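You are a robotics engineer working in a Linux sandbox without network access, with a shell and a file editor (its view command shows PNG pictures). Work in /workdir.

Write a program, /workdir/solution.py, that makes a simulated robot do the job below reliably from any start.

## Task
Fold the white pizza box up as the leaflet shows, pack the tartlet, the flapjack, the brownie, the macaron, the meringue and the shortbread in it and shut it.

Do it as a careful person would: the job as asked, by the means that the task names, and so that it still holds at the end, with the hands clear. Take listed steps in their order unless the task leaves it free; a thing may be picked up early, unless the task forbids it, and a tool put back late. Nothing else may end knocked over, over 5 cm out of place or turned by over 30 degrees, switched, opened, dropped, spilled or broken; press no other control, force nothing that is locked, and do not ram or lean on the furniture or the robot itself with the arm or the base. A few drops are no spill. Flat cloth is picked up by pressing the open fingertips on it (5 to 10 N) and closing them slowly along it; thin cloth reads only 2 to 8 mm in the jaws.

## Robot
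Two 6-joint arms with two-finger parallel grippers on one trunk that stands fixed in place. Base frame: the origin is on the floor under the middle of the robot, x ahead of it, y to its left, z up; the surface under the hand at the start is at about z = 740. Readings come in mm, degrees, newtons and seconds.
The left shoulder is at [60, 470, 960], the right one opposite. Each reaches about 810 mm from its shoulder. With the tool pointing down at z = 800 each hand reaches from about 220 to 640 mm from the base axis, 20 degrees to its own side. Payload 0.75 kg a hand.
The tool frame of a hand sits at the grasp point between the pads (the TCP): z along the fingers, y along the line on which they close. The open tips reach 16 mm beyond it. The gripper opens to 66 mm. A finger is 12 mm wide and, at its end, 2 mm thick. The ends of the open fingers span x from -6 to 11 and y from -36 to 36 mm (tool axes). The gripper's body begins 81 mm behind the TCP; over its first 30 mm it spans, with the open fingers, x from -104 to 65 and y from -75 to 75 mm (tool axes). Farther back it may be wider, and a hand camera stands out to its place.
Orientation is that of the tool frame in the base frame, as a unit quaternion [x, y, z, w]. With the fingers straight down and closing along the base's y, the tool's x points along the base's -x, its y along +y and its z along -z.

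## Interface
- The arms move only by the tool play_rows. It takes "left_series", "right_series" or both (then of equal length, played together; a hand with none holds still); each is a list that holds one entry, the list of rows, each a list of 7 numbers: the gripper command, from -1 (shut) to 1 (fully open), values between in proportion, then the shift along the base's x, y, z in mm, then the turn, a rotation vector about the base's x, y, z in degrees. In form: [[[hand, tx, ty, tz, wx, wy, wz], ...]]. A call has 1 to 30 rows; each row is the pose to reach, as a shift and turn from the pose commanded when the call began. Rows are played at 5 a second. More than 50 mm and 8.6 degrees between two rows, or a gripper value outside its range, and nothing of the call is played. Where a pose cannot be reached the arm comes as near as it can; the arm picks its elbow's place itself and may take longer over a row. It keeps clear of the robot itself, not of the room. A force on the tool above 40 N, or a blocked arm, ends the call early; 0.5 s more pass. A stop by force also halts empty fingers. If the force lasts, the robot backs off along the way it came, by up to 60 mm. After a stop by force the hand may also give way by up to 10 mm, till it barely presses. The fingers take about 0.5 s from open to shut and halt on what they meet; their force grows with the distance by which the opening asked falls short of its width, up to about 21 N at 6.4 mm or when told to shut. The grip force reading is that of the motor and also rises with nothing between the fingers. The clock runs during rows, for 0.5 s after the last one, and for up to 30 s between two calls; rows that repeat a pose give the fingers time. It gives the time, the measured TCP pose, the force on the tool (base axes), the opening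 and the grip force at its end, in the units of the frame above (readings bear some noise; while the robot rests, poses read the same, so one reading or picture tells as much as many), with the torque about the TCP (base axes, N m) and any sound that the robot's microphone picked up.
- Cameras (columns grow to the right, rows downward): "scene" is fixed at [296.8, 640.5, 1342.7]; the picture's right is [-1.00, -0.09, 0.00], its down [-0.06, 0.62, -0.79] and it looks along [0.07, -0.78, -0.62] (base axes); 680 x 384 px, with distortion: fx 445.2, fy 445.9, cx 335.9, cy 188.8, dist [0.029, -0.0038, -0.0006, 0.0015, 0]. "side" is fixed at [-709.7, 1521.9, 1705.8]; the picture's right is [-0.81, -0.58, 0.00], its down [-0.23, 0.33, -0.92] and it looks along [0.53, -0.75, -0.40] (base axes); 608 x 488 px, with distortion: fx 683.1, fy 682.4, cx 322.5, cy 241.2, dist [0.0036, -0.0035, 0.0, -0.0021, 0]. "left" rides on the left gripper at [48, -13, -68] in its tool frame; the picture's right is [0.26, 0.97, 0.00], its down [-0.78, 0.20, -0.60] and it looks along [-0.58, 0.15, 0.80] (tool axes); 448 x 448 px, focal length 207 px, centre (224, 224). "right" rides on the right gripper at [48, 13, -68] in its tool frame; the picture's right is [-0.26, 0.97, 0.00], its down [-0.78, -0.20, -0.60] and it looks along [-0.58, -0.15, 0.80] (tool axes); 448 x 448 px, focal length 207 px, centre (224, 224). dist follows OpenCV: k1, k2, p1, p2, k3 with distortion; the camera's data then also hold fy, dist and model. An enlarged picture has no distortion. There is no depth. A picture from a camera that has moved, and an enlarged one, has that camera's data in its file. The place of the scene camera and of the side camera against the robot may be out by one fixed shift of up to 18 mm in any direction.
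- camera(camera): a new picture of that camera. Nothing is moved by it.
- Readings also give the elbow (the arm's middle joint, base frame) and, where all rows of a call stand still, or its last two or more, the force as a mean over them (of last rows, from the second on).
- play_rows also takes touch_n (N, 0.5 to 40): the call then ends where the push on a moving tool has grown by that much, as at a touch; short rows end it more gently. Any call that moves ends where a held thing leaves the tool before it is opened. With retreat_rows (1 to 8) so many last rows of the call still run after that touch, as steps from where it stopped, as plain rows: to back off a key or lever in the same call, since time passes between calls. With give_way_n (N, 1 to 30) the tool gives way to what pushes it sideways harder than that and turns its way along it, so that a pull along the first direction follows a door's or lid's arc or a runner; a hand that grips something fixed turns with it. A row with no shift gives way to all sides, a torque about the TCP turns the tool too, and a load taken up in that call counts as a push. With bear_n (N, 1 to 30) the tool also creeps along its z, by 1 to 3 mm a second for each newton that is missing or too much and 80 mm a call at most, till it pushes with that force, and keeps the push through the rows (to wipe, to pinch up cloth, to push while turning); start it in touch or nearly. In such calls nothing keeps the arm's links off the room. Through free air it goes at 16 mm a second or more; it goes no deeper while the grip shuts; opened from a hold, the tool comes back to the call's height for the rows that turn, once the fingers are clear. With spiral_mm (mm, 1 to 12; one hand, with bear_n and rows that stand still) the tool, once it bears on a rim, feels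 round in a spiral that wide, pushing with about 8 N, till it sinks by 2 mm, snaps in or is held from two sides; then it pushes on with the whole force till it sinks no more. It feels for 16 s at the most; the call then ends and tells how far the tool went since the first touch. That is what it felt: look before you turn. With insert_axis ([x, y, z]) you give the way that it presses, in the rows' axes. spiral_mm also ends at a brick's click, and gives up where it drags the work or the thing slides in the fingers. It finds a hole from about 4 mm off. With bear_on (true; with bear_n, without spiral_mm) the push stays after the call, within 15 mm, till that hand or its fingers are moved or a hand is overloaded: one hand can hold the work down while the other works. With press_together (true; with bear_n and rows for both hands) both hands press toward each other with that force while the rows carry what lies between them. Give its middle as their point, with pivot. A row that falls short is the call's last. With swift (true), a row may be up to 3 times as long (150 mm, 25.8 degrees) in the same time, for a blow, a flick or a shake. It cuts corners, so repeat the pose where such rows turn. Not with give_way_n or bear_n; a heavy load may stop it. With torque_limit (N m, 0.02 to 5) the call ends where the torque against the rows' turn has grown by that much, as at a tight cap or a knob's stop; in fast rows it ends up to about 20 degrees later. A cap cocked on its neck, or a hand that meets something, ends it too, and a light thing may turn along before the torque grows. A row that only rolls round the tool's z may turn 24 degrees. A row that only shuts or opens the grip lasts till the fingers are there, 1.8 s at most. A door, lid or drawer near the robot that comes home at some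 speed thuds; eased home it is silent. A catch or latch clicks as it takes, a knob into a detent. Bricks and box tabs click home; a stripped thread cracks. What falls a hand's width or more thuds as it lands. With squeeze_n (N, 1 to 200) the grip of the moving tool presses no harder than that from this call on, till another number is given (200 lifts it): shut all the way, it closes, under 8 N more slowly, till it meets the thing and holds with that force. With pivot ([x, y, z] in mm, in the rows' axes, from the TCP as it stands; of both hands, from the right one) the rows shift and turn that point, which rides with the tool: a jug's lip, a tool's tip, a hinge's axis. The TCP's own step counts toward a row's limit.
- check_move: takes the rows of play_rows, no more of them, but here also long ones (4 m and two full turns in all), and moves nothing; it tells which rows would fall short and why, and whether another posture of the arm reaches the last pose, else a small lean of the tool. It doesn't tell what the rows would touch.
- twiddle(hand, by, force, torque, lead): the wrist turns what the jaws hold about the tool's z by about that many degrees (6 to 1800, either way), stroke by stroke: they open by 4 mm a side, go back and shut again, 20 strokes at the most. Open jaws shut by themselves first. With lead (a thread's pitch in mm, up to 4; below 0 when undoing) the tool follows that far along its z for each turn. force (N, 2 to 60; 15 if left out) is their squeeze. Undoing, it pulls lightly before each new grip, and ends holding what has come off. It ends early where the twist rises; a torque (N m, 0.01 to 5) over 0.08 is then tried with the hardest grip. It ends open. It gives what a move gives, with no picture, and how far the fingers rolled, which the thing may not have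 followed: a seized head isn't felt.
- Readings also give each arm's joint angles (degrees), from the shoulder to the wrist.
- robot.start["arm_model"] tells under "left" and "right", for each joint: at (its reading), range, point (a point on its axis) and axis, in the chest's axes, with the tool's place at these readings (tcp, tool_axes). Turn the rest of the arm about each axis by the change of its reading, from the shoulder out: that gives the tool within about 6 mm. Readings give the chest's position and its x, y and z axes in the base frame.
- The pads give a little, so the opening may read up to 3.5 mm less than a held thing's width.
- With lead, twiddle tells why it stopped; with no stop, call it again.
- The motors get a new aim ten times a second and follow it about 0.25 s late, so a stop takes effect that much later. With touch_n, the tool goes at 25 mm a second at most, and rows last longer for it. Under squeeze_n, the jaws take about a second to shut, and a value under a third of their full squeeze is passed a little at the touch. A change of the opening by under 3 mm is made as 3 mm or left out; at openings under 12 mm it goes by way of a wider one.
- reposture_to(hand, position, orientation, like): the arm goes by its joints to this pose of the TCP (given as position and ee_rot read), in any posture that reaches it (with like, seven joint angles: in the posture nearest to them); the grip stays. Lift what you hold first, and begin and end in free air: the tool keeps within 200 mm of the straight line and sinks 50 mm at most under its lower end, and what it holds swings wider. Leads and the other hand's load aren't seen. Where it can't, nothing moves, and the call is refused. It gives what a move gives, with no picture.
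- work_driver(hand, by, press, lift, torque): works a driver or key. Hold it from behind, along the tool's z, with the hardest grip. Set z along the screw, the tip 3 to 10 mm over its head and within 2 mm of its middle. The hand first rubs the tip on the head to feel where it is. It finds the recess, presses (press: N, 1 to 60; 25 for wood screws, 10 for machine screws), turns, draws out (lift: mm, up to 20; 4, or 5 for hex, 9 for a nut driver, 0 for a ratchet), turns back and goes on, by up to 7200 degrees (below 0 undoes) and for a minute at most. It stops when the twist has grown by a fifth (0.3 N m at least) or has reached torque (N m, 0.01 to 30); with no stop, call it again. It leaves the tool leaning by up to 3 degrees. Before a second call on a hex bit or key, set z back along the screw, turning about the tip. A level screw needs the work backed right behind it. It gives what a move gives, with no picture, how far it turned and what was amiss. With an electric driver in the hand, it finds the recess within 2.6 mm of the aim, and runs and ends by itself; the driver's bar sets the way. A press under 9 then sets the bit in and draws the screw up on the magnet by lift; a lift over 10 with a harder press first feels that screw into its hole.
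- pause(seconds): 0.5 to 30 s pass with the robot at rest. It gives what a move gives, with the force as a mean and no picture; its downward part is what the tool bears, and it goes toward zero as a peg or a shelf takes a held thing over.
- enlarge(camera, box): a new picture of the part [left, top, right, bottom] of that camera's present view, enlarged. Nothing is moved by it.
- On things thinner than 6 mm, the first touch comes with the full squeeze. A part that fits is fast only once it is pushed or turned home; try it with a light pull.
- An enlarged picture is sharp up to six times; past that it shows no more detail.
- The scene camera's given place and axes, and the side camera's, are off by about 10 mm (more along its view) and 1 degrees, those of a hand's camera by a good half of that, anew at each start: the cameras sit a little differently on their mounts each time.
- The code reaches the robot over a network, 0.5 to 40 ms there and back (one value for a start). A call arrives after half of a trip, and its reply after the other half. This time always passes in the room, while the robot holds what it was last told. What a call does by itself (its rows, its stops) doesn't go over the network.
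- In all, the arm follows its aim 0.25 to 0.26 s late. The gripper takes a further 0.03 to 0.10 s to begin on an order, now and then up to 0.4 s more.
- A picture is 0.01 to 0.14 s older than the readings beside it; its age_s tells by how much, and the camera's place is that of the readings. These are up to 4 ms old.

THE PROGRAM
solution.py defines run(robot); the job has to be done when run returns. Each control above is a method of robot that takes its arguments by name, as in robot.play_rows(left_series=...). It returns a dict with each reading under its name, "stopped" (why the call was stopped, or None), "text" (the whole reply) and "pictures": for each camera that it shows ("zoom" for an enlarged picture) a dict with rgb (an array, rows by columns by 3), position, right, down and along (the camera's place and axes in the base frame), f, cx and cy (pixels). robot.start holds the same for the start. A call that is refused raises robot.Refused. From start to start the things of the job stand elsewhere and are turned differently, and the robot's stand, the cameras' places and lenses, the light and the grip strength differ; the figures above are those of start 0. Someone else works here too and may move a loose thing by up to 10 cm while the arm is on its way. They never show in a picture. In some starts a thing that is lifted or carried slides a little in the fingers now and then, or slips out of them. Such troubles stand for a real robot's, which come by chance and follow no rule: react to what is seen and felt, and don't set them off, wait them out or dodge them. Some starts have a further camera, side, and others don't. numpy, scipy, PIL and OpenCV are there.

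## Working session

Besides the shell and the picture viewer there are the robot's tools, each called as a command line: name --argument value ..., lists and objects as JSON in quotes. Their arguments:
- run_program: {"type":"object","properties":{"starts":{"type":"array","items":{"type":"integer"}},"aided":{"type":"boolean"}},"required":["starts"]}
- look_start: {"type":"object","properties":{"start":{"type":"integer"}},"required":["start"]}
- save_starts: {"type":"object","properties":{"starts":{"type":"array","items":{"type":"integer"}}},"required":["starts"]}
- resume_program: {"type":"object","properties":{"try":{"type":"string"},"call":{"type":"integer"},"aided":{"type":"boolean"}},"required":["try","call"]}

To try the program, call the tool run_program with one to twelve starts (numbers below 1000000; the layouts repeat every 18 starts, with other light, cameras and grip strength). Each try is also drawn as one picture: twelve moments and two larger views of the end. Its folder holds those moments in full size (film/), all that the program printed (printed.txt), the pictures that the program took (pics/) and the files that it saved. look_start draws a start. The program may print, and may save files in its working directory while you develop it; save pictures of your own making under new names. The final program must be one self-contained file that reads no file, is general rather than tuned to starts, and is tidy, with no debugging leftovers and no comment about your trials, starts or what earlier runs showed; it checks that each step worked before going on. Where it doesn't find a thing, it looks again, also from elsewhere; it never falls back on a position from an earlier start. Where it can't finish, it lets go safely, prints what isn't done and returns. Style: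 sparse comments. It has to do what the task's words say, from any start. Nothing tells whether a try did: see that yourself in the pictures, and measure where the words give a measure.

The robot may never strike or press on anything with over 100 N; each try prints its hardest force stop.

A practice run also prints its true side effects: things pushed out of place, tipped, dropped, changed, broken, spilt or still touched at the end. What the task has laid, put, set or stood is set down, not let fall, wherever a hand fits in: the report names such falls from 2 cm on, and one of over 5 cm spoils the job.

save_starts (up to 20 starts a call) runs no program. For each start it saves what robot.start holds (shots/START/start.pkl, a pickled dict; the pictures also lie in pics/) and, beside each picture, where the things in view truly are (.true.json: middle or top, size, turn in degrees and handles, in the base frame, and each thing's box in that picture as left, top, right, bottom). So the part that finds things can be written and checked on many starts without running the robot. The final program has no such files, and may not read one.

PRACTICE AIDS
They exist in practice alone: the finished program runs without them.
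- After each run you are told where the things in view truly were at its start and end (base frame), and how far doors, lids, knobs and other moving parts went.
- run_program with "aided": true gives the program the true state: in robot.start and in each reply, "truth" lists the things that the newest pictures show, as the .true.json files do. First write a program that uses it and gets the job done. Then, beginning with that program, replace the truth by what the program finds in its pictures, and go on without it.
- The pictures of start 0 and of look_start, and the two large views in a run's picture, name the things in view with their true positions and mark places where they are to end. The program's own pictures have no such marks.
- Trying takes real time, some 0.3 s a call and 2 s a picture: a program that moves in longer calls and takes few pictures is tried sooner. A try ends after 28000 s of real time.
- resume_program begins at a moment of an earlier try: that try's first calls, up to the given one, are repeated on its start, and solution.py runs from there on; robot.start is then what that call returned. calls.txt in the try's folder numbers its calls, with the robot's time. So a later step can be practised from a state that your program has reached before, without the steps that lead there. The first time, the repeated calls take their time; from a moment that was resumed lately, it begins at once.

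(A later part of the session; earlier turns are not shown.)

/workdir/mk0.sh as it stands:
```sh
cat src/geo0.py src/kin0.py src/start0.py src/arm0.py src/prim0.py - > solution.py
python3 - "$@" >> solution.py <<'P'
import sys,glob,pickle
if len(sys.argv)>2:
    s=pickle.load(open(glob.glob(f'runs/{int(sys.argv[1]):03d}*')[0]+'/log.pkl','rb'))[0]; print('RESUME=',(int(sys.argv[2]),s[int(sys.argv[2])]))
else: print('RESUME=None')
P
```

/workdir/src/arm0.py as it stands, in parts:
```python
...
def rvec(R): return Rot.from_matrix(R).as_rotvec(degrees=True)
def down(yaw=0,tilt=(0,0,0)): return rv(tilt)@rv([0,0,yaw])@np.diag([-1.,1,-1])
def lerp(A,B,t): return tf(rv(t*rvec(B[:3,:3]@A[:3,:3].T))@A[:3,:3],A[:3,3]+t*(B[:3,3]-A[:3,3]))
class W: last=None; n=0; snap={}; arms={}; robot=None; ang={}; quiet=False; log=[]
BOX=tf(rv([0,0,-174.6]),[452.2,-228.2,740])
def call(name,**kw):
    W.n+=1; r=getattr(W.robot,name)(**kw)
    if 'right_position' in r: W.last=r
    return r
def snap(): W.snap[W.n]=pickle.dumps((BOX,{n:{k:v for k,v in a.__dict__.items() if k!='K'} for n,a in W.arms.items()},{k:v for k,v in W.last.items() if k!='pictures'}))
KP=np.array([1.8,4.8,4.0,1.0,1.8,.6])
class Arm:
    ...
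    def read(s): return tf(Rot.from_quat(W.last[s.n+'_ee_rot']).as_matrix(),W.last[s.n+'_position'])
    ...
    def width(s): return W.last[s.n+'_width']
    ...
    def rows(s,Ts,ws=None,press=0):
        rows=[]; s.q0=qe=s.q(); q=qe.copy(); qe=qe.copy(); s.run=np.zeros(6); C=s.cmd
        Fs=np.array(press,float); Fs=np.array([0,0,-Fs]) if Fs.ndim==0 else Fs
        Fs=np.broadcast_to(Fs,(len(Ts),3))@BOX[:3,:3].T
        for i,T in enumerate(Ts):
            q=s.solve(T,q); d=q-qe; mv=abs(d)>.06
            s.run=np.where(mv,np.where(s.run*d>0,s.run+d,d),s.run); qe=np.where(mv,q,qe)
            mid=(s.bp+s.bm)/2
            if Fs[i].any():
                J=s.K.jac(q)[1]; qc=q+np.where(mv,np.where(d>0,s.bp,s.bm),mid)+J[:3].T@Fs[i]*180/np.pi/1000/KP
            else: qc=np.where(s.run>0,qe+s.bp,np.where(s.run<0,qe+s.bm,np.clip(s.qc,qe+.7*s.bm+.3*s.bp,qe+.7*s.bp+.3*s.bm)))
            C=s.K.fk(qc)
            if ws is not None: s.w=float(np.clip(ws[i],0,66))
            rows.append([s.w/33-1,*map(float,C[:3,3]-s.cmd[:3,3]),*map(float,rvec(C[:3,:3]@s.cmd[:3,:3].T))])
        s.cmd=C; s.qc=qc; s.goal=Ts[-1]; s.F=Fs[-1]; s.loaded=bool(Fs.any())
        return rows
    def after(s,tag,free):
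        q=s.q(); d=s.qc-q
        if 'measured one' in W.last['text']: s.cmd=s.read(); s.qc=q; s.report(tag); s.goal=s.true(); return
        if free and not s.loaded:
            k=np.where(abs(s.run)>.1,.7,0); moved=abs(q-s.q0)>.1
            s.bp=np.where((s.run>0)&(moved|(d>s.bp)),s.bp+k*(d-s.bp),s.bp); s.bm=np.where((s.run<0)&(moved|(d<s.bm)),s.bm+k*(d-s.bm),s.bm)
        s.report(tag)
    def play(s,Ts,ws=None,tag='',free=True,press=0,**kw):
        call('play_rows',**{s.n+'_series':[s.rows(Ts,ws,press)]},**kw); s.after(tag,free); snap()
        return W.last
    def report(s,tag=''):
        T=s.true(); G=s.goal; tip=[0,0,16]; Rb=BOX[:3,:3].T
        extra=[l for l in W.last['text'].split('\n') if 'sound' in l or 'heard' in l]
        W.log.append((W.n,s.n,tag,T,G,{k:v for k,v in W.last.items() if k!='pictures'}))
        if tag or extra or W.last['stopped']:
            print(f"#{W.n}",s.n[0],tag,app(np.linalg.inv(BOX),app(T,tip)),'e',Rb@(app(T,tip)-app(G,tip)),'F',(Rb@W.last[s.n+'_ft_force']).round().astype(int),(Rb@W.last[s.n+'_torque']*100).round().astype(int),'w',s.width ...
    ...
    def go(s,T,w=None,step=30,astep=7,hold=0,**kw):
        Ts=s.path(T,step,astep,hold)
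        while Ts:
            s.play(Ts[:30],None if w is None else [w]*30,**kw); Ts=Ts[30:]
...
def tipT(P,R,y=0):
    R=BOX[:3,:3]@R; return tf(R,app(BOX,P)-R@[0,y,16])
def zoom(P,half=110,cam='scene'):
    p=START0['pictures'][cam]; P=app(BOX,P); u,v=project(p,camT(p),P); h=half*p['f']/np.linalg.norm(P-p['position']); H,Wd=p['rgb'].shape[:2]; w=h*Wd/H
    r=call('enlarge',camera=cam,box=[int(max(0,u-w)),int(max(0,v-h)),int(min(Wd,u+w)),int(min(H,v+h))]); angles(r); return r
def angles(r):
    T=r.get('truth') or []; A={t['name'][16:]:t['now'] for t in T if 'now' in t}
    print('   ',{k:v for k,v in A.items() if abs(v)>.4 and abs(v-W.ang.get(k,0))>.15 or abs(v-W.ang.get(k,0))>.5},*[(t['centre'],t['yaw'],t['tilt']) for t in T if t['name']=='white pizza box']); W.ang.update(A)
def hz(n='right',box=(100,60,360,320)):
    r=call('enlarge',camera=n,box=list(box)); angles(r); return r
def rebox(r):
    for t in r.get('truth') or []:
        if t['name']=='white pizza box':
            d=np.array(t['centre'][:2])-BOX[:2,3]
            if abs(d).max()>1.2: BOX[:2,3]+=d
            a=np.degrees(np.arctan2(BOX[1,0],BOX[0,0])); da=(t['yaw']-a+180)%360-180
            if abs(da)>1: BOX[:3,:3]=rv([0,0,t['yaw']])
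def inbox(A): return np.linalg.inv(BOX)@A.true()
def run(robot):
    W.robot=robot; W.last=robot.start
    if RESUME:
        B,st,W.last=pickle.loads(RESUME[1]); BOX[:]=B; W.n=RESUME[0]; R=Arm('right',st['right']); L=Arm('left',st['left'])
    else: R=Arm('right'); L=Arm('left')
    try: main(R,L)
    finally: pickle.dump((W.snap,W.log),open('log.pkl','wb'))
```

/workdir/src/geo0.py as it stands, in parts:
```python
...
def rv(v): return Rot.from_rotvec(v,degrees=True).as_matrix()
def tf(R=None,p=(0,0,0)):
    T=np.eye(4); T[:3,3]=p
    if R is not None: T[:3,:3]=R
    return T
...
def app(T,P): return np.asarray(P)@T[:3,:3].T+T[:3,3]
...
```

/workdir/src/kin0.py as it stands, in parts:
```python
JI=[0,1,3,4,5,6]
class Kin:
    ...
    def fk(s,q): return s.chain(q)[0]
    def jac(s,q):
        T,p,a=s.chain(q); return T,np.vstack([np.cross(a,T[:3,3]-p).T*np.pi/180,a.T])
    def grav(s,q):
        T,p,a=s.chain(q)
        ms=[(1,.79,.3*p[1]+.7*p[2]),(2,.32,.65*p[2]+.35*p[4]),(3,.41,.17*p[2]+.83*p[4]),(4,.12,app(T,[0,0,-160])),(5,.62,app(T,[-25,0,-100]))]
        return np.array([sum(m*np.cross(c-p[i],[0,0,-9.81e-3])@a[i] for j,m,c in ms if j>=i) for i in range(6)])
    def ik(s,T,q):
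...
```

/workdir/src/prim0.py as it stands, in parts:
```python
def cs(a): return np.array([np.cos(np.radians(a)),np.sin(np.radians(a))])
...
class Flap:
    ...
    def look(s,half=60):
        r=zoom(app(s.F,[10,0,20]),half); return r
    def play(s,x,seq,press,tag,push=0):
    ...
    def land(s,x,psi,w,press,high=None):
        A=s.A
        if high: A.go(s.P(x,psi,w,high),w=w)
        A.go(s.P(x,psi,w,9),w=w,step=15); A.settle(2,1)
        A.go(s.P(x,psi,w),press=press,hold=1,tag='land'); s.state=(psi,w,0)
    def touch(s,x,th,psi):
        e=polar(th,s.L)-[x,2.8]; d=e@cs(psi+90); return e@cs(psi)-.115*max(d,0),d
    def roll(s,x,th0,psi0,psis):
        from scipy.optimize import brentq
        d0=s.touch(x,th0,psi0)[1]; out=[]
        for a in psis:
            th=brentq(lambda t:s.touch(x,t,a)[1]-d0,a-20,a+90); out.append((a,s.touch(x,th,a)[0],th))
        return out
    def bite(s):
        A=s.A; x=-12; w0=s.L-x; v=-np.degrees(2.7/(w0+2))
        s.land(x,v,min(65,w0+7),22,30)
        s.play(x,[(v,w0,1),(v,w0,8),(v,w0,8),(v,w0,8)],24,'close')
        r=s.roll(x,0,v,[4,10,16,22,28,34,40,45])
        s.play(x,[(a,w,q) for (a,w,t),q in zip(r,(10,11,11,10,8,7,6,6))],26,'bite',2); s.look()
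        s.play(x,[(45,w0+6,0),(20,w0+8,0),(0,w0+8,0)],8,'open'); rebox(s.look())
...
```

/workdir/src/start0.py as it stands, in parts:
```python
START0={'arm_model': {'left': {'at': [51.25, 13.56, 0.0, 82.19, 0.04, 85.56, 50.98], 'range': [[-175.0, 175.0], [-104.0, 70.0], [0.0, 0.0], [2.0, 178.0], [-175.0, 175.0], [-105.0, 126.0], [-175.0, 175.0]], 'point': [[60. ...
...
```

```bash
cd /workdir; python3 - <<'E'
s=open('src/arm0.py').read()
old=s[s.index("            C=s.K.fk(qc)\n"):s.index("    def after(")]
new='''            C=s.K.fk(qc); w0=s.w
            if ws is not None: s.w=float(np.clip(ws[i],0,66))
            n=int(max(1,np.ceil(np.linalg.norm(C[:3,3]-prev[:3,3])/48),np.ceil(np.linalg.norm(rvec(C[:3,:3]@prev[:3,:3].T))/8.3)))
            rows+=[(lerp(prev,C,k/n),w0+(s.w-w0)*k/n) for k in range(1,n+1)]; prev=C
        s.qc=qc; s.goal=Ts[-1]; s.F=Fs[-1]; s.loaded=bool(Fs.any())
        return rows
'''
s=s.replace(old,new).replace("s.run=np.zeros(6); C=s.cmd","s.run=np.zeros(6); prev=s.cmd")
old=s[s.index("        call('play_rows',**{s.n"):s.index("    def report(")]
new='''        rows=s.rows(Ts,ws,press)
        while rows:
            now,rows=rows[:30],rows[30:]
            call('play_rows',**{s.n+'_series':[[[w/33-1,*map(float,C[:3,3]-s.cmd[:3,3]),*map(float,rvec(C[:3,:3]@s.cmd[:3,:3].T))] for C,w in now]]},**kw); s.cmd=now[-1][0]
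            if W.last['stopped']: break
        s.after(tag,free); snap()
        return W.last
'''
s=s.replace(old,new)
old=s[s.index("def rebox(r):"):s.index("def inbox(")]
new='''PIV={'':(0,0),'right side':(101.5,0),'left side':(-101.5,0),'front wall':(0,-106.6),'back wall':(0,106.4),'lid':(0,154.6)}
def rebox(r=None):
    r=r or call('camera',camera='side'); angles(r); A=[];B=[];ya=[]
    for t in r.get('truth') or []:
        k=t['name'][16:]
        if t['name'].startswith('white') and k in PIV and (k!='lid' or abs(W.ang.get('back wall',0))<3): A.append(PIV[k]); B.append(t.get('pivot',t['centre'])[:2])
        if t['name']=='white pizza box': ya=t['yaw']
    if not A: print('no box'); return
    A=np.array(A,float);B=np.array(B,float); a=A-A.mean(0); b=B-B.mean(0)
    y=np.degrees(np.arctan2((a[:,0]*b[:,1]-a[:,1]*b[:,0]).sum(),(a*b).sum())) if len(A)>1 else ya
    BOX[:3,:3]=rv([0,0,y]); BOX[:2,3]=B.mean(0)-BOX[:2,:2]@A.mean(0); print('    box',BOX[:2,3],round(y,1),len(A))
def view(P=(0,0,20),half=170,cam='scene'): rebox(zoom(P,half,cam))
'''
s=s.replace(old,new).replace("def angles(r):\n","def angles(r):\n    if r.get('seen'): return\n    r['seen']=1\n")
s=s.replace(""",*[(t['centre'],t['yaw'],t['tilt']) for t in T if t['name']=='white pizza box']); W.ang""",""",*[('tilt',t['tilt']) for t in T if t['name']=='white pizza box' and t['tilt']]); W.ang""")
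s=s.replace("pickle.dumps((BOX,{n:","pickle.dumps((BOX,W.ang,{n:").replace("B,st,W.last=pickle","B,W.ang,st,W.last=pickle")
open('src/arm0.py','w').write(s)
s=open('src/prim0.py').read()
s=s[:s.index("    def bite(s):")]+'''    def bite(s,x=-12,high=40):
        w0=s.L-x; v=-np.degrees(2.7/(w0+2))+.5
        s.land(x,v,min(65,w0+7),22,high)
        s.play(x,[(v,w0,1),(v,w0,8),(v,w0,8),(v,w0,8)],24,'close')
        r=s.roll(x,0,v,[4,10,16,22,28,34,40,45])
        s.play(x,[(a,w,q) for (a,w,t),q in zip(r,(10,11,11,10,8,7,6,6))],26,'bite',2); s.look()
        s.play(x,[(45,r[-1][1],6)],8,''); s.play(x,[(40,w0+3,0),(20,w0+6,0),(0,w0+6,0)],6,'open')
    def lift(s):
        s.A.go(s.A.goal@tf(None,[0,0,-6]))
    def again(s,th,x=-6,shut=3,top=48):
        s.lift(); w0,d0=s.touch(x,th,0); s.land(x,0,min(66,w0+14),16)
        r=s.roll(x,th+2,0,np.linspace(6,top,8))
        s.play(x,[(0,w0,3)]+[(a,w,7) for a,w,t in r],20,'turn')
        if s.A.width()<r[-1][1]-4 and shut: s.play(x,[(top,shut,5),(top,shut,5)],18,'shut')
        done=s.A.width()<shut+8; s.look()
        s.play(x,[(top,s.state[1],0)],7,''); s.play(x,[(top-5,35,0),(20,52,0),(0,60,0)],6,'open')
        return done
    def away(s):
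        s.A.go(tf(None,[0,0,70])@s.A.goal,step=20)
def lean(n,P,deg):
    u=np.array([60,470 if n=='left' else -470,0])-app(BOX,P); u[2]=0; u/=np.linalg.norm(u)
    return BOX[:3,:3].T@down(np.degrees(np.arctan2(-u[1],-u[0])),np.cross([0,0,1],u)*deg)
def hold(A,P,deg=25,F=22,R=None):
    R=lean(A.n,P,deg) if R is None else R; P=np.array(P,float)
    A.go(tipT(P+[0,0,60],R),w=0); A.go(tipT(P+[0,0,10],R),step=15); A.go(tipT(P,R),press=F,hold=1,tag='hold')
def unhold(A,h=60):
    A.go(tf(None,[0,0,8])@A.goal,hold=1); A.go(tf(None,[0,0,h])@A.goal)
def ear(A,sx,sy,R,h=24,end=100):
    P=lambda a,r,z=h:np.array([sx*(108-r*cs(a)[1]),sy*(103.2+r*cs(a)[0]),z])
    A.go(tipT(P(-36,50,80),R),w=0); A.go(tipT(P(-36,50),R),step=15)
    A.play([tipT(P(a,46),R) for a in np.arange(-30,71,10)],tag='ear'); zoom(P(90,20),80)
    A.play([tipT(P(a,44),R) for a in np.arange(80,161,10)]+[tipT([sx*end,sy*60,h],R)]*2,tag='ear'); zoom(P(90,20),80)
    A.play([tipT(P(a,r,z),R) for a,r,z in ((150,45,h),(130,48,h),(110,50,h+5),(90,52,h+15),(80,54,h+35),(80,54,h+60))])
'''
open('src/prim0.py','w').write(s)
E
sh mk0.sh <<'E'
def main(R,L):
    L.go(tf(down(-60),[100,170,1050])); view()
    for f in (Flap(R,'left side',(-101.5,0),180,48.1,-1),Flap(R,'right side',(101.5,0),0,48.1,1)):
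        f.bite()
        for th in (23,35,38):
            if f.again(th): break
        f.away(); view()
    Rr=BOX[:3,:3].T@down(0)
    R.go(tipT([0,100,120],Rr),w=0)
    hold(L,[0,-150,2.8]); view()
    ear(R,1,1,Rr); view()
E
```

```text
(no output)
```

run_program --starts '[0]' --aided true

```text
start 0: the program ran to its end; ended at 87 s after 61 calls; force stops 2, the hardest at 40 N; side effects: tb box roll is still touched; picture: runs/024_start0/film.png
truly, at the start (base frame, mm): white pizza box middle [452.0, -228.0, 741.0], turned -175.0 degrees; tartlet middle [434.0, 248.0, 753.0], turned -114.0 degrees; white pizza box inside top [452.0, -230.0, 743.0], turned -175.0 degrees; flapjack middle [395.0, 176.0, 753.0], turned -30.0 degrees; brownie middle [510.0, 208.0, 754.0], turned -123.0 degrees; macaron middle [471.0, 135.0, 754.0], turned -111.0 degrees; meringue middle [586.0, 167.0, 754.0], turned -25.0 degrees; shortbread middle [547.0, 95.0, 752.0], turned -32.0 degrees; white pizza box right front ear middle [315.0, -108.0, 741.0], turned to -0.0 degrees (shut 90.0, open 0.0); white pizza box right side middle [327.0, -240.0, 741.0], turned to 0.0 degrees (shut 90.0, open 0.0); white pizza box front wall middle [440.0, -98.0, 741.0], turned to -0.0 degrees (shut 90.0, open 0.0); small baking tray middle [490.0, 171.0, 744.0], turned -118.0 degrees; white pizza box wall top middle [437.0, -70.0, 741.0], turned to 0.0 degrees (shut 90.0, open 0.0); white pizza box inner wall middle [435.0, -44.0, 741.0], turned to 0.0 degrees (shut 90.0, open 0.0); white pizza box right back ear middle [339.0, -369.0, 741.0], turned to 0.0 degrees (shut 90.0, open 0.0); white pizza box left front ear middle [564.0, -84.0, 741.0], turned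 to -0.0 degrees (shut 90.0, open 0.0)
truly, at the end (base frame, mm): white pizza box middle [458.0, -223.0, 742.0], turned -176.0 degrees; tartlet middle [434.0, 248.0, 753.0], turned -114.0 degrees; white pizza box inside top [458.0, -224.0, 743.0], turned -176.0 degrees; flapjack middle [395.0, 176.0, 753.0], turned -30.0 degrees; brownie middle [510.0, 208.0, 754.0], turned -123.0 degrees; macaron middle [471.0, 135.0, 754.0], turned -111.0 degrees; meringue middle [586.0, 167.0, 754.0], turned -25.0 degrees; shortbread middle [547.0, 95.0, 752.0], turned -32.0 degrees; white pizza box wall top middle [448.0, -65.0, 741.0], turned to -0.0 degrees (shut 90.0, open 0.0); white pizza box inner wall middle [446.0, -38.0, 741.0], turned to 0.2 degrees (shut 90.0, open 0.0); white pizza box front wall middle [449.0, -92.0, 741.0], turned to -0.1 degrees (shut 90.0, open 0.0); white pizza box back wall middle [467.0, -353.0, 742.0], turned to -0.0 degrees (shut 90.0, open 0.0); white pizza box right back ear middle [342.0, -361.0, 742.0], turned to 0.3 degrees (shut 90.0, open 0.0); white pizza box right front ear middle [324.0, -99.0, 742.0], turned to 0.4 degrees (shut 90.0, open 0.0); white pizza box left front ear middle [575.0, -82.0, 742.0], turned to 0.3 degrees (shut 90.0, open 0.0); white pizza box right side middle [333.0, -231.0, 742.0], turned to 0.0 degrees (shut 90.0, open 0.0)
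truly, parts that move: white pizza box right front ear turns from 90 (shut) to 0 (open) degrees: -0 at the start, -0 to 0.4 on the way, 0.4 at the end; white pizza box right side turns from 90 (shut) to 0 (open) degrees: 0 at the start, 0 to 0.3 on the way, 0 at the end; white pizza box front wall turns from 90 (shut) to 0 (open) degrees: -0 at the start, -0.1 to 0.6 on the way, -0.1 at the end; white pizza box wall top turns from 90 (shut) to 0 (open) degrees: 0 at the start, 0 to 0 on the way, -0 at the end; white pizza box inner wall turns from 90 (shut) to 0 (open) degrees: 0 at the start, 0 to 0.2 on the way, 0.2 at the end; white pizza box right back ear turns from 90 (shut) to 0 (open) degrees: 0 at the start, 0 to 0.3 on the way, 0.3 at the end; white pizza box left front ear turns from 90 (shut) to 0 (open) degrees: -0 at the start, -0 to 0.4 on the way, 0.3 at the end; white pizza box back wall turns from 90 (shut) to 0 (open) degrees: -0 at the start, -0 to 0.1 on the way, -0 at the end
    {}
    box [ 452.  -228.1] -174.6 4
#9 r land [-120.     0.6    2. ] e [2.  0.6 0.3] F [ 6  2 24] [-1 24  1] w 65.3 0.0 
#10 r close [-121.6    1.     2.8] e [-2.1  1.   1.1] F [-1  0  0] [-2  0  0] w 60.5 0.2 stopped in row 2 (right hand): the force on the tool passed its limit at 40 N (the reading
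#11 r bite [-104.1    2.7   20.6] e [ 4.8  2.7 -3.2] F [-8 -2 11] [ 1 12 -3] w 46.1 0.1 
    {'left side': 0.5}
#14 r open [-120.9    0.6    3.4] e [1.6 0.6 0.6] F [4 2 3] [ 4 -5 -1] w 65.9 0.0 
#19 r land [-126.     0.3    3. ] e [1.  0.3 0.2] F [-1 -1 15] [ 12 -58   8] w 63.4 0.7 
#20 r turn [-105.6    1.3   16.7] e [ 4.3  1.3 -3.8] F [ 1  1 17] [ 4 -7 -1] w 33.3 0.1 
#21 r shut [-96.5   1.1   4.3] e [ 0.   1.1 -1.3] F [-1  0  4] [-1  7  1] w 0.0 0.0 stopped in row 7 (right hand): the force on the tool passed its limit at 40 N (the reading
    {'left back ear': 0.5}
#24 r open [-125.1   -1.9    3.3] e [ 0.4 -1.9  0.5] F [ 6  2 11] [  5 -37   6] w 58.2 1.0 
    {}
    box [ 446.2 -227.3] -175.4 4
#31 r land [122.1   1.2   1.7] e [0.1 1.2 0. ] F [ 0  0 13] [ 9 53 -8] w 65.0 0.2 
#32 r close [120.7   1.7   1.8] e [1.2 1.7 0.1] F [ 1 -1 14] [ 5 52 -2] w 57.6 12.8 
#33 r bite [110.8   0.8  19.2] e [ 1.9  0.8 -4.6] F [ 5  0 24] [-10  11   0] w 44.2 0.0 
    {'front wall': 0.6}
#36 r open [121.9   0.5   4. ] e [-0.6  0.5  1.2] F [-3 -1 -2] [ 2 -4  2] w 65.9 0.0 
#41 r land [129.5   1.9   3. ] e [2.5 1.9 0.2] F [ 3  0 14] [ 8 50 -2] w 62.1 0.1 
#42 r turn [111.1   1.   17.3] e [ 1.2  1.  -3.2] F [ 4  4 19] [4 5 4] w 36.8 0.0 
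#43 r shut [102.2   0.9   2.8] e [ 5.7  0.9 -2.7] F [ 9  3 16] [ -3 -21 -10] w 0.0 17.5 
    {}
#46 r open [125.9  -0.5   3.1] e [ 0.4 -0.5  0.3] F [-2 -1  0] [1 3 3] w 58.2 0.1 
    {}
    box [ 458.1 -222.4] -176.2 4
#52 l hold [   0.7 -152.     3.1] e [ 0.7 -2.   0.3] F [  9 -12  26] [-13 -12 -10] w 0.0 16.3 
    {}
    box [ 458.  -222.4] -176.2 3
#56 r ear [ 68.3 118.4  22.6] e [ 3.6 -0.5 -1.4] F [3 1 0] [-4  2 -4] w 0.0 12.3 
    {}
#58 r ear [101.3  60.3  22.6] e [ 1.3  0.3 -1.4] F [-1  0 -3] [-6  3  2] w 0.0 12.3 
    {}
    {}
    box [ 458.1 -222.7] -176.3 4
```

```bash
cd /workdir; cat > an6.py <<'E'
import pickle,glob,sys
exec(open('src/geo0.py').read()); exec(open('src/kin0.py').read()); exec(open('src/start0.py').read())
np.set_printoptions(suppress=True,linewidth=200,precision=2)
K=Kin(START0,'right'); D=[]
for r in sorted(glob.glob('runs/0[12]*/log.pkl')):
    try: snap=pickle.load(open(r,'rb'))[0]
    except Exception as e: continue
    for n,s in snap.items():
        s=pickle.loads(s); a=s[-2]['right']; l=s[-1]
        if l['stopped'] or 'qc' not in a: continue
        T=tf(Rot.from_quat(l['right_ee_rot']).as_matrix(),l['right_position']); q=K.ik(T,np.array(l['right_joint angles'])[JI])[0]
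        J=K.jac(q)[1]; tau=J[:3].T@np.array(l['right_ft_force'])*180/np.pi/1000+J[3:].T@np.array(l['right_torque'])
        D.append(np.r_[a['qc']-q,tau,K.grav(q),a['loaded'],int(r[5:8]),n,a['bp'],a['bm']])
D=np.array(D); print(D.shape)
for j in range(6):
    A=np.c_[D[:,j],D[:,12+j],np.ones(len(D))]; x=np.linalg.lstsq(A,-D[:,6+j],rcond=None)[0]; e=A@x+D[:,6+j]
    print(j,x,'rms',e.std(),'max',abs(e).max(),'range',D[:,6+j].min(),D[:,6+j].max(),'g',D[:,12+j].min(),D[:,12+j].max())
for d in D[D[:,19]==24][:30]: print(int(d[20]),int(d[18]),d[:6],-d[6:12],d[21:24],d[27:30])
E
python3 an6.py
```

```text
Traceback (most recent call last):
  File "/workdir/an6.py", line 9, in <module>
    s=pickle.loads(s); a=s[-2]['right']; l=s[-1]
TypeError: a bytes-like object is required, not 'str'
```

```bash
cd /workdir; sed -i "s/^        s=pickle.loads(s); a=/        if not isinstance(s,bytes): continue\n        s=pickle.loads(s); a=/; s/or 'qc' not in a/or 'loaded' not in a/" an6.py; python3 an6.py
```

```text
(185, 33)
0 [ 0.63  0.   -0.02] rms 0.2905702909661806 max 0.7320928883137642 range -0.7139304278212864 1.2653976112597969 g 0.0 0.0
1 [2.37 0.02 2.45] rms 2.3895485335575763 max 6.0967661540792255 range -12.788009348763081 1.2090179771891425 g 4.3136133110661845 9.246865722334466
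2 [ 1.36 -0.77  2.44] rms 1.143938535503158 max 4.1767406290821825 range -6.471776844978582 3.5504542284654543 g 1.6425517682546085 3.492886346380936
3 [0.07 2.32 0.22] rms 0.28464513278513726 max 1.1406141413670505 range -0.9494047492918373 1.716243232250231 g -0.3749959689511642 0.07710280135644032
4 [0.85 5.15 0.02] rms 1.0973904149966403 max 2.905141000745875 range -0.8567130898373422 7.40032327266741 g -0.5184036882150108 0.11282216463122412
5 [ 0.01  0.21 -0.  ] rms 0.0676158014585995 max 0.3292258243817161 range -0.35354666178693706 0.2757413263265369 g -0.11518086307576787 0.12354180707994325
5 0 [-0.14 -0.65 -1.06 -0.23  0.23 -0.27] [-0.39 -1.12 -1.74 -0.1  -1.3  -0.03] [ 0.33 -0.19  0.45] [-0.19 -0.7  -0.99]
6 0 [ 0.32 -0.13 -0.22  0.14 -0.56  0.29] [ 0.15  3.24  0.86  0.04 -0.85 -0.02] [ 0.32 -0.14 -0.02] [-0.19 -0.7  -0.99]
7 0 [ 0.19 -0.78 -0.59  0.24 -0.3  -0.3 ] [-0.2  -0.65 -1.36 -0.02 -1.17 -0.04] [ 0.32 -0.14 -0.02] [-0.19 -0.7  -0.71]
8 0 [ 0.12 -1.19 -0.02  0.03  0.22  0.04] [ 0.43  0.68  0.86  0.11  0.57 -0.07] [ 0.32 -0.14 -0.02] [-0.19 -1.04 -0.71]
9 1 [-0.07  2.05  1.1  -0.03 -0.81 -0.05] [-0.24 12.79  5.03 -0.32 -1.52  0.02] [ 0.32 -0.14 -0.02] [-0.19 -1.04 -0.71]
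11 1 [ 0.8   2.31  1.39 -0.45 -0.02  1.61] [ 0.44  7.51  6.47  0.95 -0.79 -0.02] [ 0.32 -0.14 -0.02] [-0.19 -1.04 -0.71]
13 1 [ 0.48  1.09 -0.91 -0.08  0.42  0.79] [ 0.15  1.02 -0.11  0.01 -0.21  0.04] [ 0.32 -0.14 -0.02] [-0.19 -1.04 -0.71]
14 1 [-0.08  1.01 -1.07 -0.15  0.39  0.22] [ 0.2   0.45 -0.75  0.09 -1.05 -0.01] [ 0.32 -0.14 -0.02] [-0.19 -1.04 -0.71]
15 0 [ 0.42 -1.62  0.28 -0.5  -0.68  0.71] [ 0.1  -0.75 -0.44  0.08 -0.06  0.03] [ 0.39 -0.14 -0.02] [-0.19 -1.44 -0.01]
16 0 [ 0.2   0.52 -0.8  -0.38  0.    0.37] [ 0.34 -1.2  -1.63  0.18 -1.13  0.06] [ 0.39  0.32 -0.02] [-0.19 -1.44 -0.57]
17 0 [-0.28  0.78 -1.06 -0.23  0.3  -0.13] [-0.42 -1.02 -1.71 -0.14 -1.3  -0.04] [ 0.39  0.65 -0.02] [-0.19 -1.44 -0.91]
18 0 [-0.28  0.64 -0.65 -0.16 -0.07  0.4 ] [-0.03 -0.89 -1.47  0.1  -1.1   0.05] [ 0.39  0.64 -0.02] [-0.19 -1.44 -0.73]
19 1 [ 0.05  1.33  1.15 -0.17 -0.91 -0.04] [-0.14  8.03  3.85 -0.28 -0.48  0.04] [ 0.39  0.64 -0.02] [-0.19 -1.44 -0.73]
20 1 [ 0.57  3.08  0.85  0.47 -0.25  0.54] [ 0.22  8.83  4.63  0.69 -1.63  0.03] [ 0.39  0.64 -0.02] [-0.19 -1.44 -0.73]
23 1 [ 0.44  1.21  0.51  0.21 -0.79  0.08] [ 0.45  4.98  2.39  0.33 -1.36 -0.01] [ 0.39  0.64 -0.02] [-0.19 -1.44 -0.73]
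24 1 [-0.42  1.13  0.25  0.27 -0.5  -0.96] [-0.07  4.58  0.83 -0.15 -1.76  0.04] [ 0.39  0.64 -0.02] [-0.19 -1.44 -0.73]
25 0 [-0.24 -1.8  -0.26  0.07  0.07 -0.81] [-0.26 -0.71 -0.37 -0.08  0.02  0.02] [ 0.39  0.64 -0.02] [-0.23 -1.69 -0.4 ]
27 0 [ 0.07 -0.22  1.3   0.65 -1.58 -1.26] [-0.16  0.17  0.95 -0.07  0.51  0.01] [0.16 0.64 0.9 ] [-0.23 -0.66 -0.4 ]
28 0 [-0.38  1.6   0.27  0.98 -1.14 -1.55] [-0.25  0.56  0.71 -0.09  0.22 -0.01] [0.16 1.32 0.46] [-0.33 -0.66 -0.4 ]
29 0 [-0.42  1.47 -0.79  0.6  -0.37 -1.24] [-0.29 -0.02 -0.68 -0.04 -0.39  0.05] [0.16 1.42 0.46] [-0.4  -0.66 -0.68]
30 0 [-0.45  1.3  -0.67  0.93 -0.9  -1.63] [ 0.03  0.18 -0.44  0.01 -0.35  0.01] [0.16 1.34 0.46] [-0.4  -0.66 -0.67]
31 1 [ 0.    1.97  0.72  0.8  -0.57 -1.43] [ 0.18  4.78  2.49  0.15  0.36 -0.08] [0.16 1.34 0.46] [-0.4  -0.66 -0.67]
32 1 [-0.09  2.12  0.85  0.92 -0.97 -1.48] [-0.36  5.17  2.53  0.01  0.25 -0.02] [0.16 1.34 0.46] [-0.4  -0.66 -0.67]
33 1 [-0.7   2.87 -0.52 -0.61 -1.55 -1.31] [-0.96  8.22  0.91 -1.46 -4.01  0.09] [0.16 1.34 0.46] [-0.4  -0.66 -0.67]
35 1 [-0.37 -0.52 -0.52  0.11 -0.5  -1.09] [-0.12 -0.2  -0.61 -0.09 -0.45  0.17] [0.16 1.34 0.46] [-0.4  -0.66 -0.67]
36 1 [ 0.52 -0.13  0.87  0.1  -1.41 -0.56] [ 0.3  -0.04  0.93  0.1   0.54  0.02] [0.16 1.34 0.46] [-0.4  -0.66 -0.67]
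37 0 [ 0.29 -0.11  0.47  0.77 -0.58 -1.04] [ 0.09 -0.27  0.43  0.03  0.36  0.01] [0.25 1.34 0.47] [-0.4  -0.27 -0.67]
38 0 [ 0.25  1.26  0.89  1.06 -1.42 -1.34] [0.14 0.8  0.67 0.07 0.1  0.03] [0.25 1.28 0.76] [-0.4  -0.27 -0.67]
39 0 [ 0.05 -0.17  0.82  0.94 -1.21 -1.65] [-0.06  0.13  1.   -0.07  0.53 -0.01] [0.25 1.28 0.8 ] [-0.4  -0.27 -0.67]
40 0 [ 0.01  1.19  0.38  1.17 -0.59 -1.77] [-0.04  0.4  -0.03 -0.05 -0.1  -0.04] [0.25 1.22 0.8 ] [-0.4  -0.27 -0.67]
```

```bash
cd /workdir; for r in 002 003 005 006 007 008; do echo == $r; head -c 900 runs/${r}_start0/printed.txt | cut -c1-170| head -6; done; python3 - <<'E'
import pickle
s=pickle.load(open('runs/024_start0/log.pkl','rb'))[0]
print(pickle.loads(s[10])[-1]['text'][:700]); print(pickle.loads(s[21])[-1]['text'][:700])
E
```

```text
== 002
['Refused', '__class__', '__delattr__', '__dict__', '__dir__', '__doc__', '__eq__', '__firstlineno__', '__format__', '__ge__', '__getattr__', '__getattribute__', '__getst
[{'name': 'white pizza box', 'centre': [452.0, -228.0, 741.0], 'size': [203.0, 213.0, 3.0], 'yaw': -175.0, 'tilt': 0, 'foot_top_z': [740.0, 743.0]}, {'name': 'tartlet', '
== 003
time: 2.1
left_position: [323.6, 141.4, 1008.1]
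left_ee_rot: [0.002, 1.0, 0.011, -0.009]
left_ft_force: [-0.8, 0.9, -0.2]
left_torque: [-0.01, -0.04, 0.06]
left_width: 65.9
== 005
r cmd [ 321.5 -145.8 1031.6] err [ 0.1  0.3 -0.1] [ 0.1 -0.1  0. ] F [0.3, 0.4, 0.8] 
l cmd [ 324.1  140.6 1007.8] err [-0.5  0.7  0.3] [0.2 0.2 0. ] F [-1.9, 0.7, -1.2] 
r cmd [ 321.5 -145.8 1031.6] err [ 0.1  0.3 -0.1] [ 0.1 -0.1  0. ] F [-0.4, 0.2, 0.4] 
l cmd [ 324.1  140.6 1007.8] err [ 0.6 -0.8  0.1] [-0.3 -0.2  0. ] F [1.1, -1.9, 0.8] 
r cmd [ 321.5 -145.8 1031.6] err [0.6 0.3 0. ] [ 0.1 -0.2  0. ] F [-1.2, 0.7, 0.5] 
l cmd [ 324.1  140.6 1007.8] err [ 0.1 -0.4 -0.1] [-0.2  0.   0. ] F [0.6, -0.6, 1.4] 
== 006
3.2 r  tip [60.7 -0.4 46.5] err [ 0.7 -0.4  6.5] [-1.1 -0.8  0.9] F [0.4 0.3 1.4] w 0.0 15.1  
4.3 r hold tip [61.  -0.3 46.1] err [ 1.  -0.3  6.1] [-1.  -0.6  0.7] F [0.5 0.4 1.4] w 0.0 14.6  
5.4 r hold tip [61.3 -0.3 46.1] err [ 1.3 -0.3  6.1] [-1.1 -0.7  0.7] F [-0.2  0.6  1.5] w 0.0 14.6  
6.6 r hold tip [61.5 -0.2 45.9] err [ 1.5 -0.2  5.9] [-1.1 -0.7  0.7] F [0.  0.5 1.1] w 0.0 14.4  
7.5 r settle tip [62.4  0.2 38.6] err [ 2.4  0.2 -1.4] [-0.6  0.2 -0.4] F [-1.3 -0.6  1.4] w 0.0 14.4  
8.4 r settle tip [60.1  0.5 38.4] err [ 0.1  0.5 -1.6] [ 0.1  0.  -0. ] F [-0.7 -0.2  0.3] w 0.0 14.6  
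== 007
[[ 0.1 -1.   0. ]
 [-1.  -0.1  0. ]
 [ 0.   0.  -1. ]]
5 r  [132.3   4.9  20. ] e [ 5.3  4.9 -8.7] [-1.1  1.3 -0.1] F [0.5 0.8 1.3] w 60.2 0.1 
6 r settle [127.6   0.   24.6] e [ 0.7  0.  -4.1] [-0.2  0.5  0.3] F [-0.3  0.2 -1.2] w 60.2 0.2 
7 r  [128.1   1.7   2.3] e [ 1.2  1.7 -2.4] [-0.3  0.1  0.1] F [0.2 0.1 1.3] w 60.2 0.1 
== 008
4 l  [ 152.7 -575.9  241.1] e [ 4.  -1.2 -2.9] [0.3 0.5 0.3] F [ 2.  -1.7  0.8] w 65.9 0.1 
8 r  [132.5   2.3  20. ] e [ 5.5  2.3 -8.2] [-1.1  1.1 -0.3] F [0.4 0.9 1.2] w 60.2 0.0 
8 r settle [127.9   0.   23.3] e [ 1.   0.  -4.9] [-0.1  0.5 -0. ] F [-0.1  0.3 -0.8] w 60.2 0.0 
10 r  [129.2   1.3   3.1] e [ 2.2  1.3 -2. ] [-0.6  0.4  0.1] F [0.3 0.3 0.5] w 60.2 0.0 
10 r settle [126.8  -0.6   4. ] e [-0.2 -0.6 -1.2] [ 0.1 -0.4  0.3] F [ 1.   1.9 -2.6] w 60.2 0.0 
11 r settle [127.5   1.5   4.8] e [ 0.6  1.5 -0.4] [-0.1  0.2  0.2] F [-0.6  1.  -0.8] w 60.2 0.0 
time: 12.6
left_position: [103.4, 183.3, 1047.8]
left_ee_rot: [0.52, 0.854, 0.01, -0.023]
left_ft_force: [0.8, -1.1, 0.1]
left_torque: [0.02, -0.02, 0.01]
left_width: 65.9
left_finger_force: 0.0
left_joint angles: [80.6, -11.2, 0.0, 104.8, 1.3, 89.2, 17.7]
left_elbow: [59.9, 470.1, 1266.1]
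right_position: [571.4, -222.9, 759.9]
right_ee_rot: [0.738, -0.673, -0.049, 0.022]
right_ft_force: [1.0, 0.1, 0.2]
right_torque: [0.02, 0.0, 0.0]
right_width: 60.5
right_finger_force: 0.2
right_joint angles: [24.3, 63.4, 0.0, 42.6, 4.3, 78.5, -71.9]
right_elbow: [329.1, -349.1, 1041.1]
right joints allow a turn about the tool's z of: [240.0, -100.0]
chest position: [-0.0, 0.1, 960.0]
chest axes: [[1.0, 0.
time: 29.8
left_position: [103.2, 183.9, 1047.8]
left_ee_rot: [0.52, 0.854, 0.01, -0.024]
left_ft_force: [0.3, -0.5, 0.4]
left_torque: [-0.01, -0.01, 0.02]
left_width: 65.9
left_finger_force: 0.1
left_joint angles: [80.5, -11.3, 0.0, 104.8, 1.3, 89.2, 17.7]
left_elbow: [59.9, 470.1, 1266.1]
right_position: [551.7, -244.0, 758.1]
right_ee_rot: [0.656, -0.635, 0.288, -0.288]
right_ft_force: [0.9, 0.1, 3.9]
right_torque: [0.02, -0.07, 0.01]
right_width: 0.0
right_finger_force: 0.0
right_joint angles: [33.1, 42.1, 0.0, 104.7, -112.2, 25.4, 46.1]
right_elbow: [266.0, -336.2, 1143.1]
right joints allow a turn about the tool's z of: [130.0, -220.0]
chest position: [-0.1, 0.2, 960.0]
chest axes: [[1
```

```bash
cd /workdir; sh mk0.sh <<'E'
def main(R,L):
    D=[]; Rr=BOX[:3,:3].T@down(90)
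    R.go(tipT([0,0,60],Rr),w=0); R.go(tipT([0,0,35],Rr)); C=R.cmd.copy()
    def step(d,tag,n=1,**kw):
        call('play_rows',right_series=[[[-1,*map(float,np.array(d)*(i+1)/n),0,0,0] for i in range(n)]],**kw); C[:3,3]+=d
        D.append((tag,C.copy(),{k:v for k,v in W.last.items() if k!='pictures'}))
    for i in range(10): step([0,0,-1.5],'dn')
    for i in range(12): step([0,0,1.5],'up')
    for i in range(8): step([1.5,0,0],'x+')
    for i in range(10): step([-1.5,0,0],'x-')
    step([0,0,-20],'dn',2)
    for i in range(30):
        step([0,0,-2],'press')
        if W.last['right_ft_force'][2]>30: break
    for i in range(3): step([0,0,0],'stay')
    for i in range(12): step([0,0,2],'rel')
    for i in range(30):
        step([0,0,-2],'press')
        if W.last['right_ft_force'][2]>20: break
    for i in range(12): step([2,0,0],'drag+')
    for i in range(16): step([-2,0,0],'drag-')
    pickle.dump(D,open('D.pkl','wb'))
E
```

```text
(no output)
```

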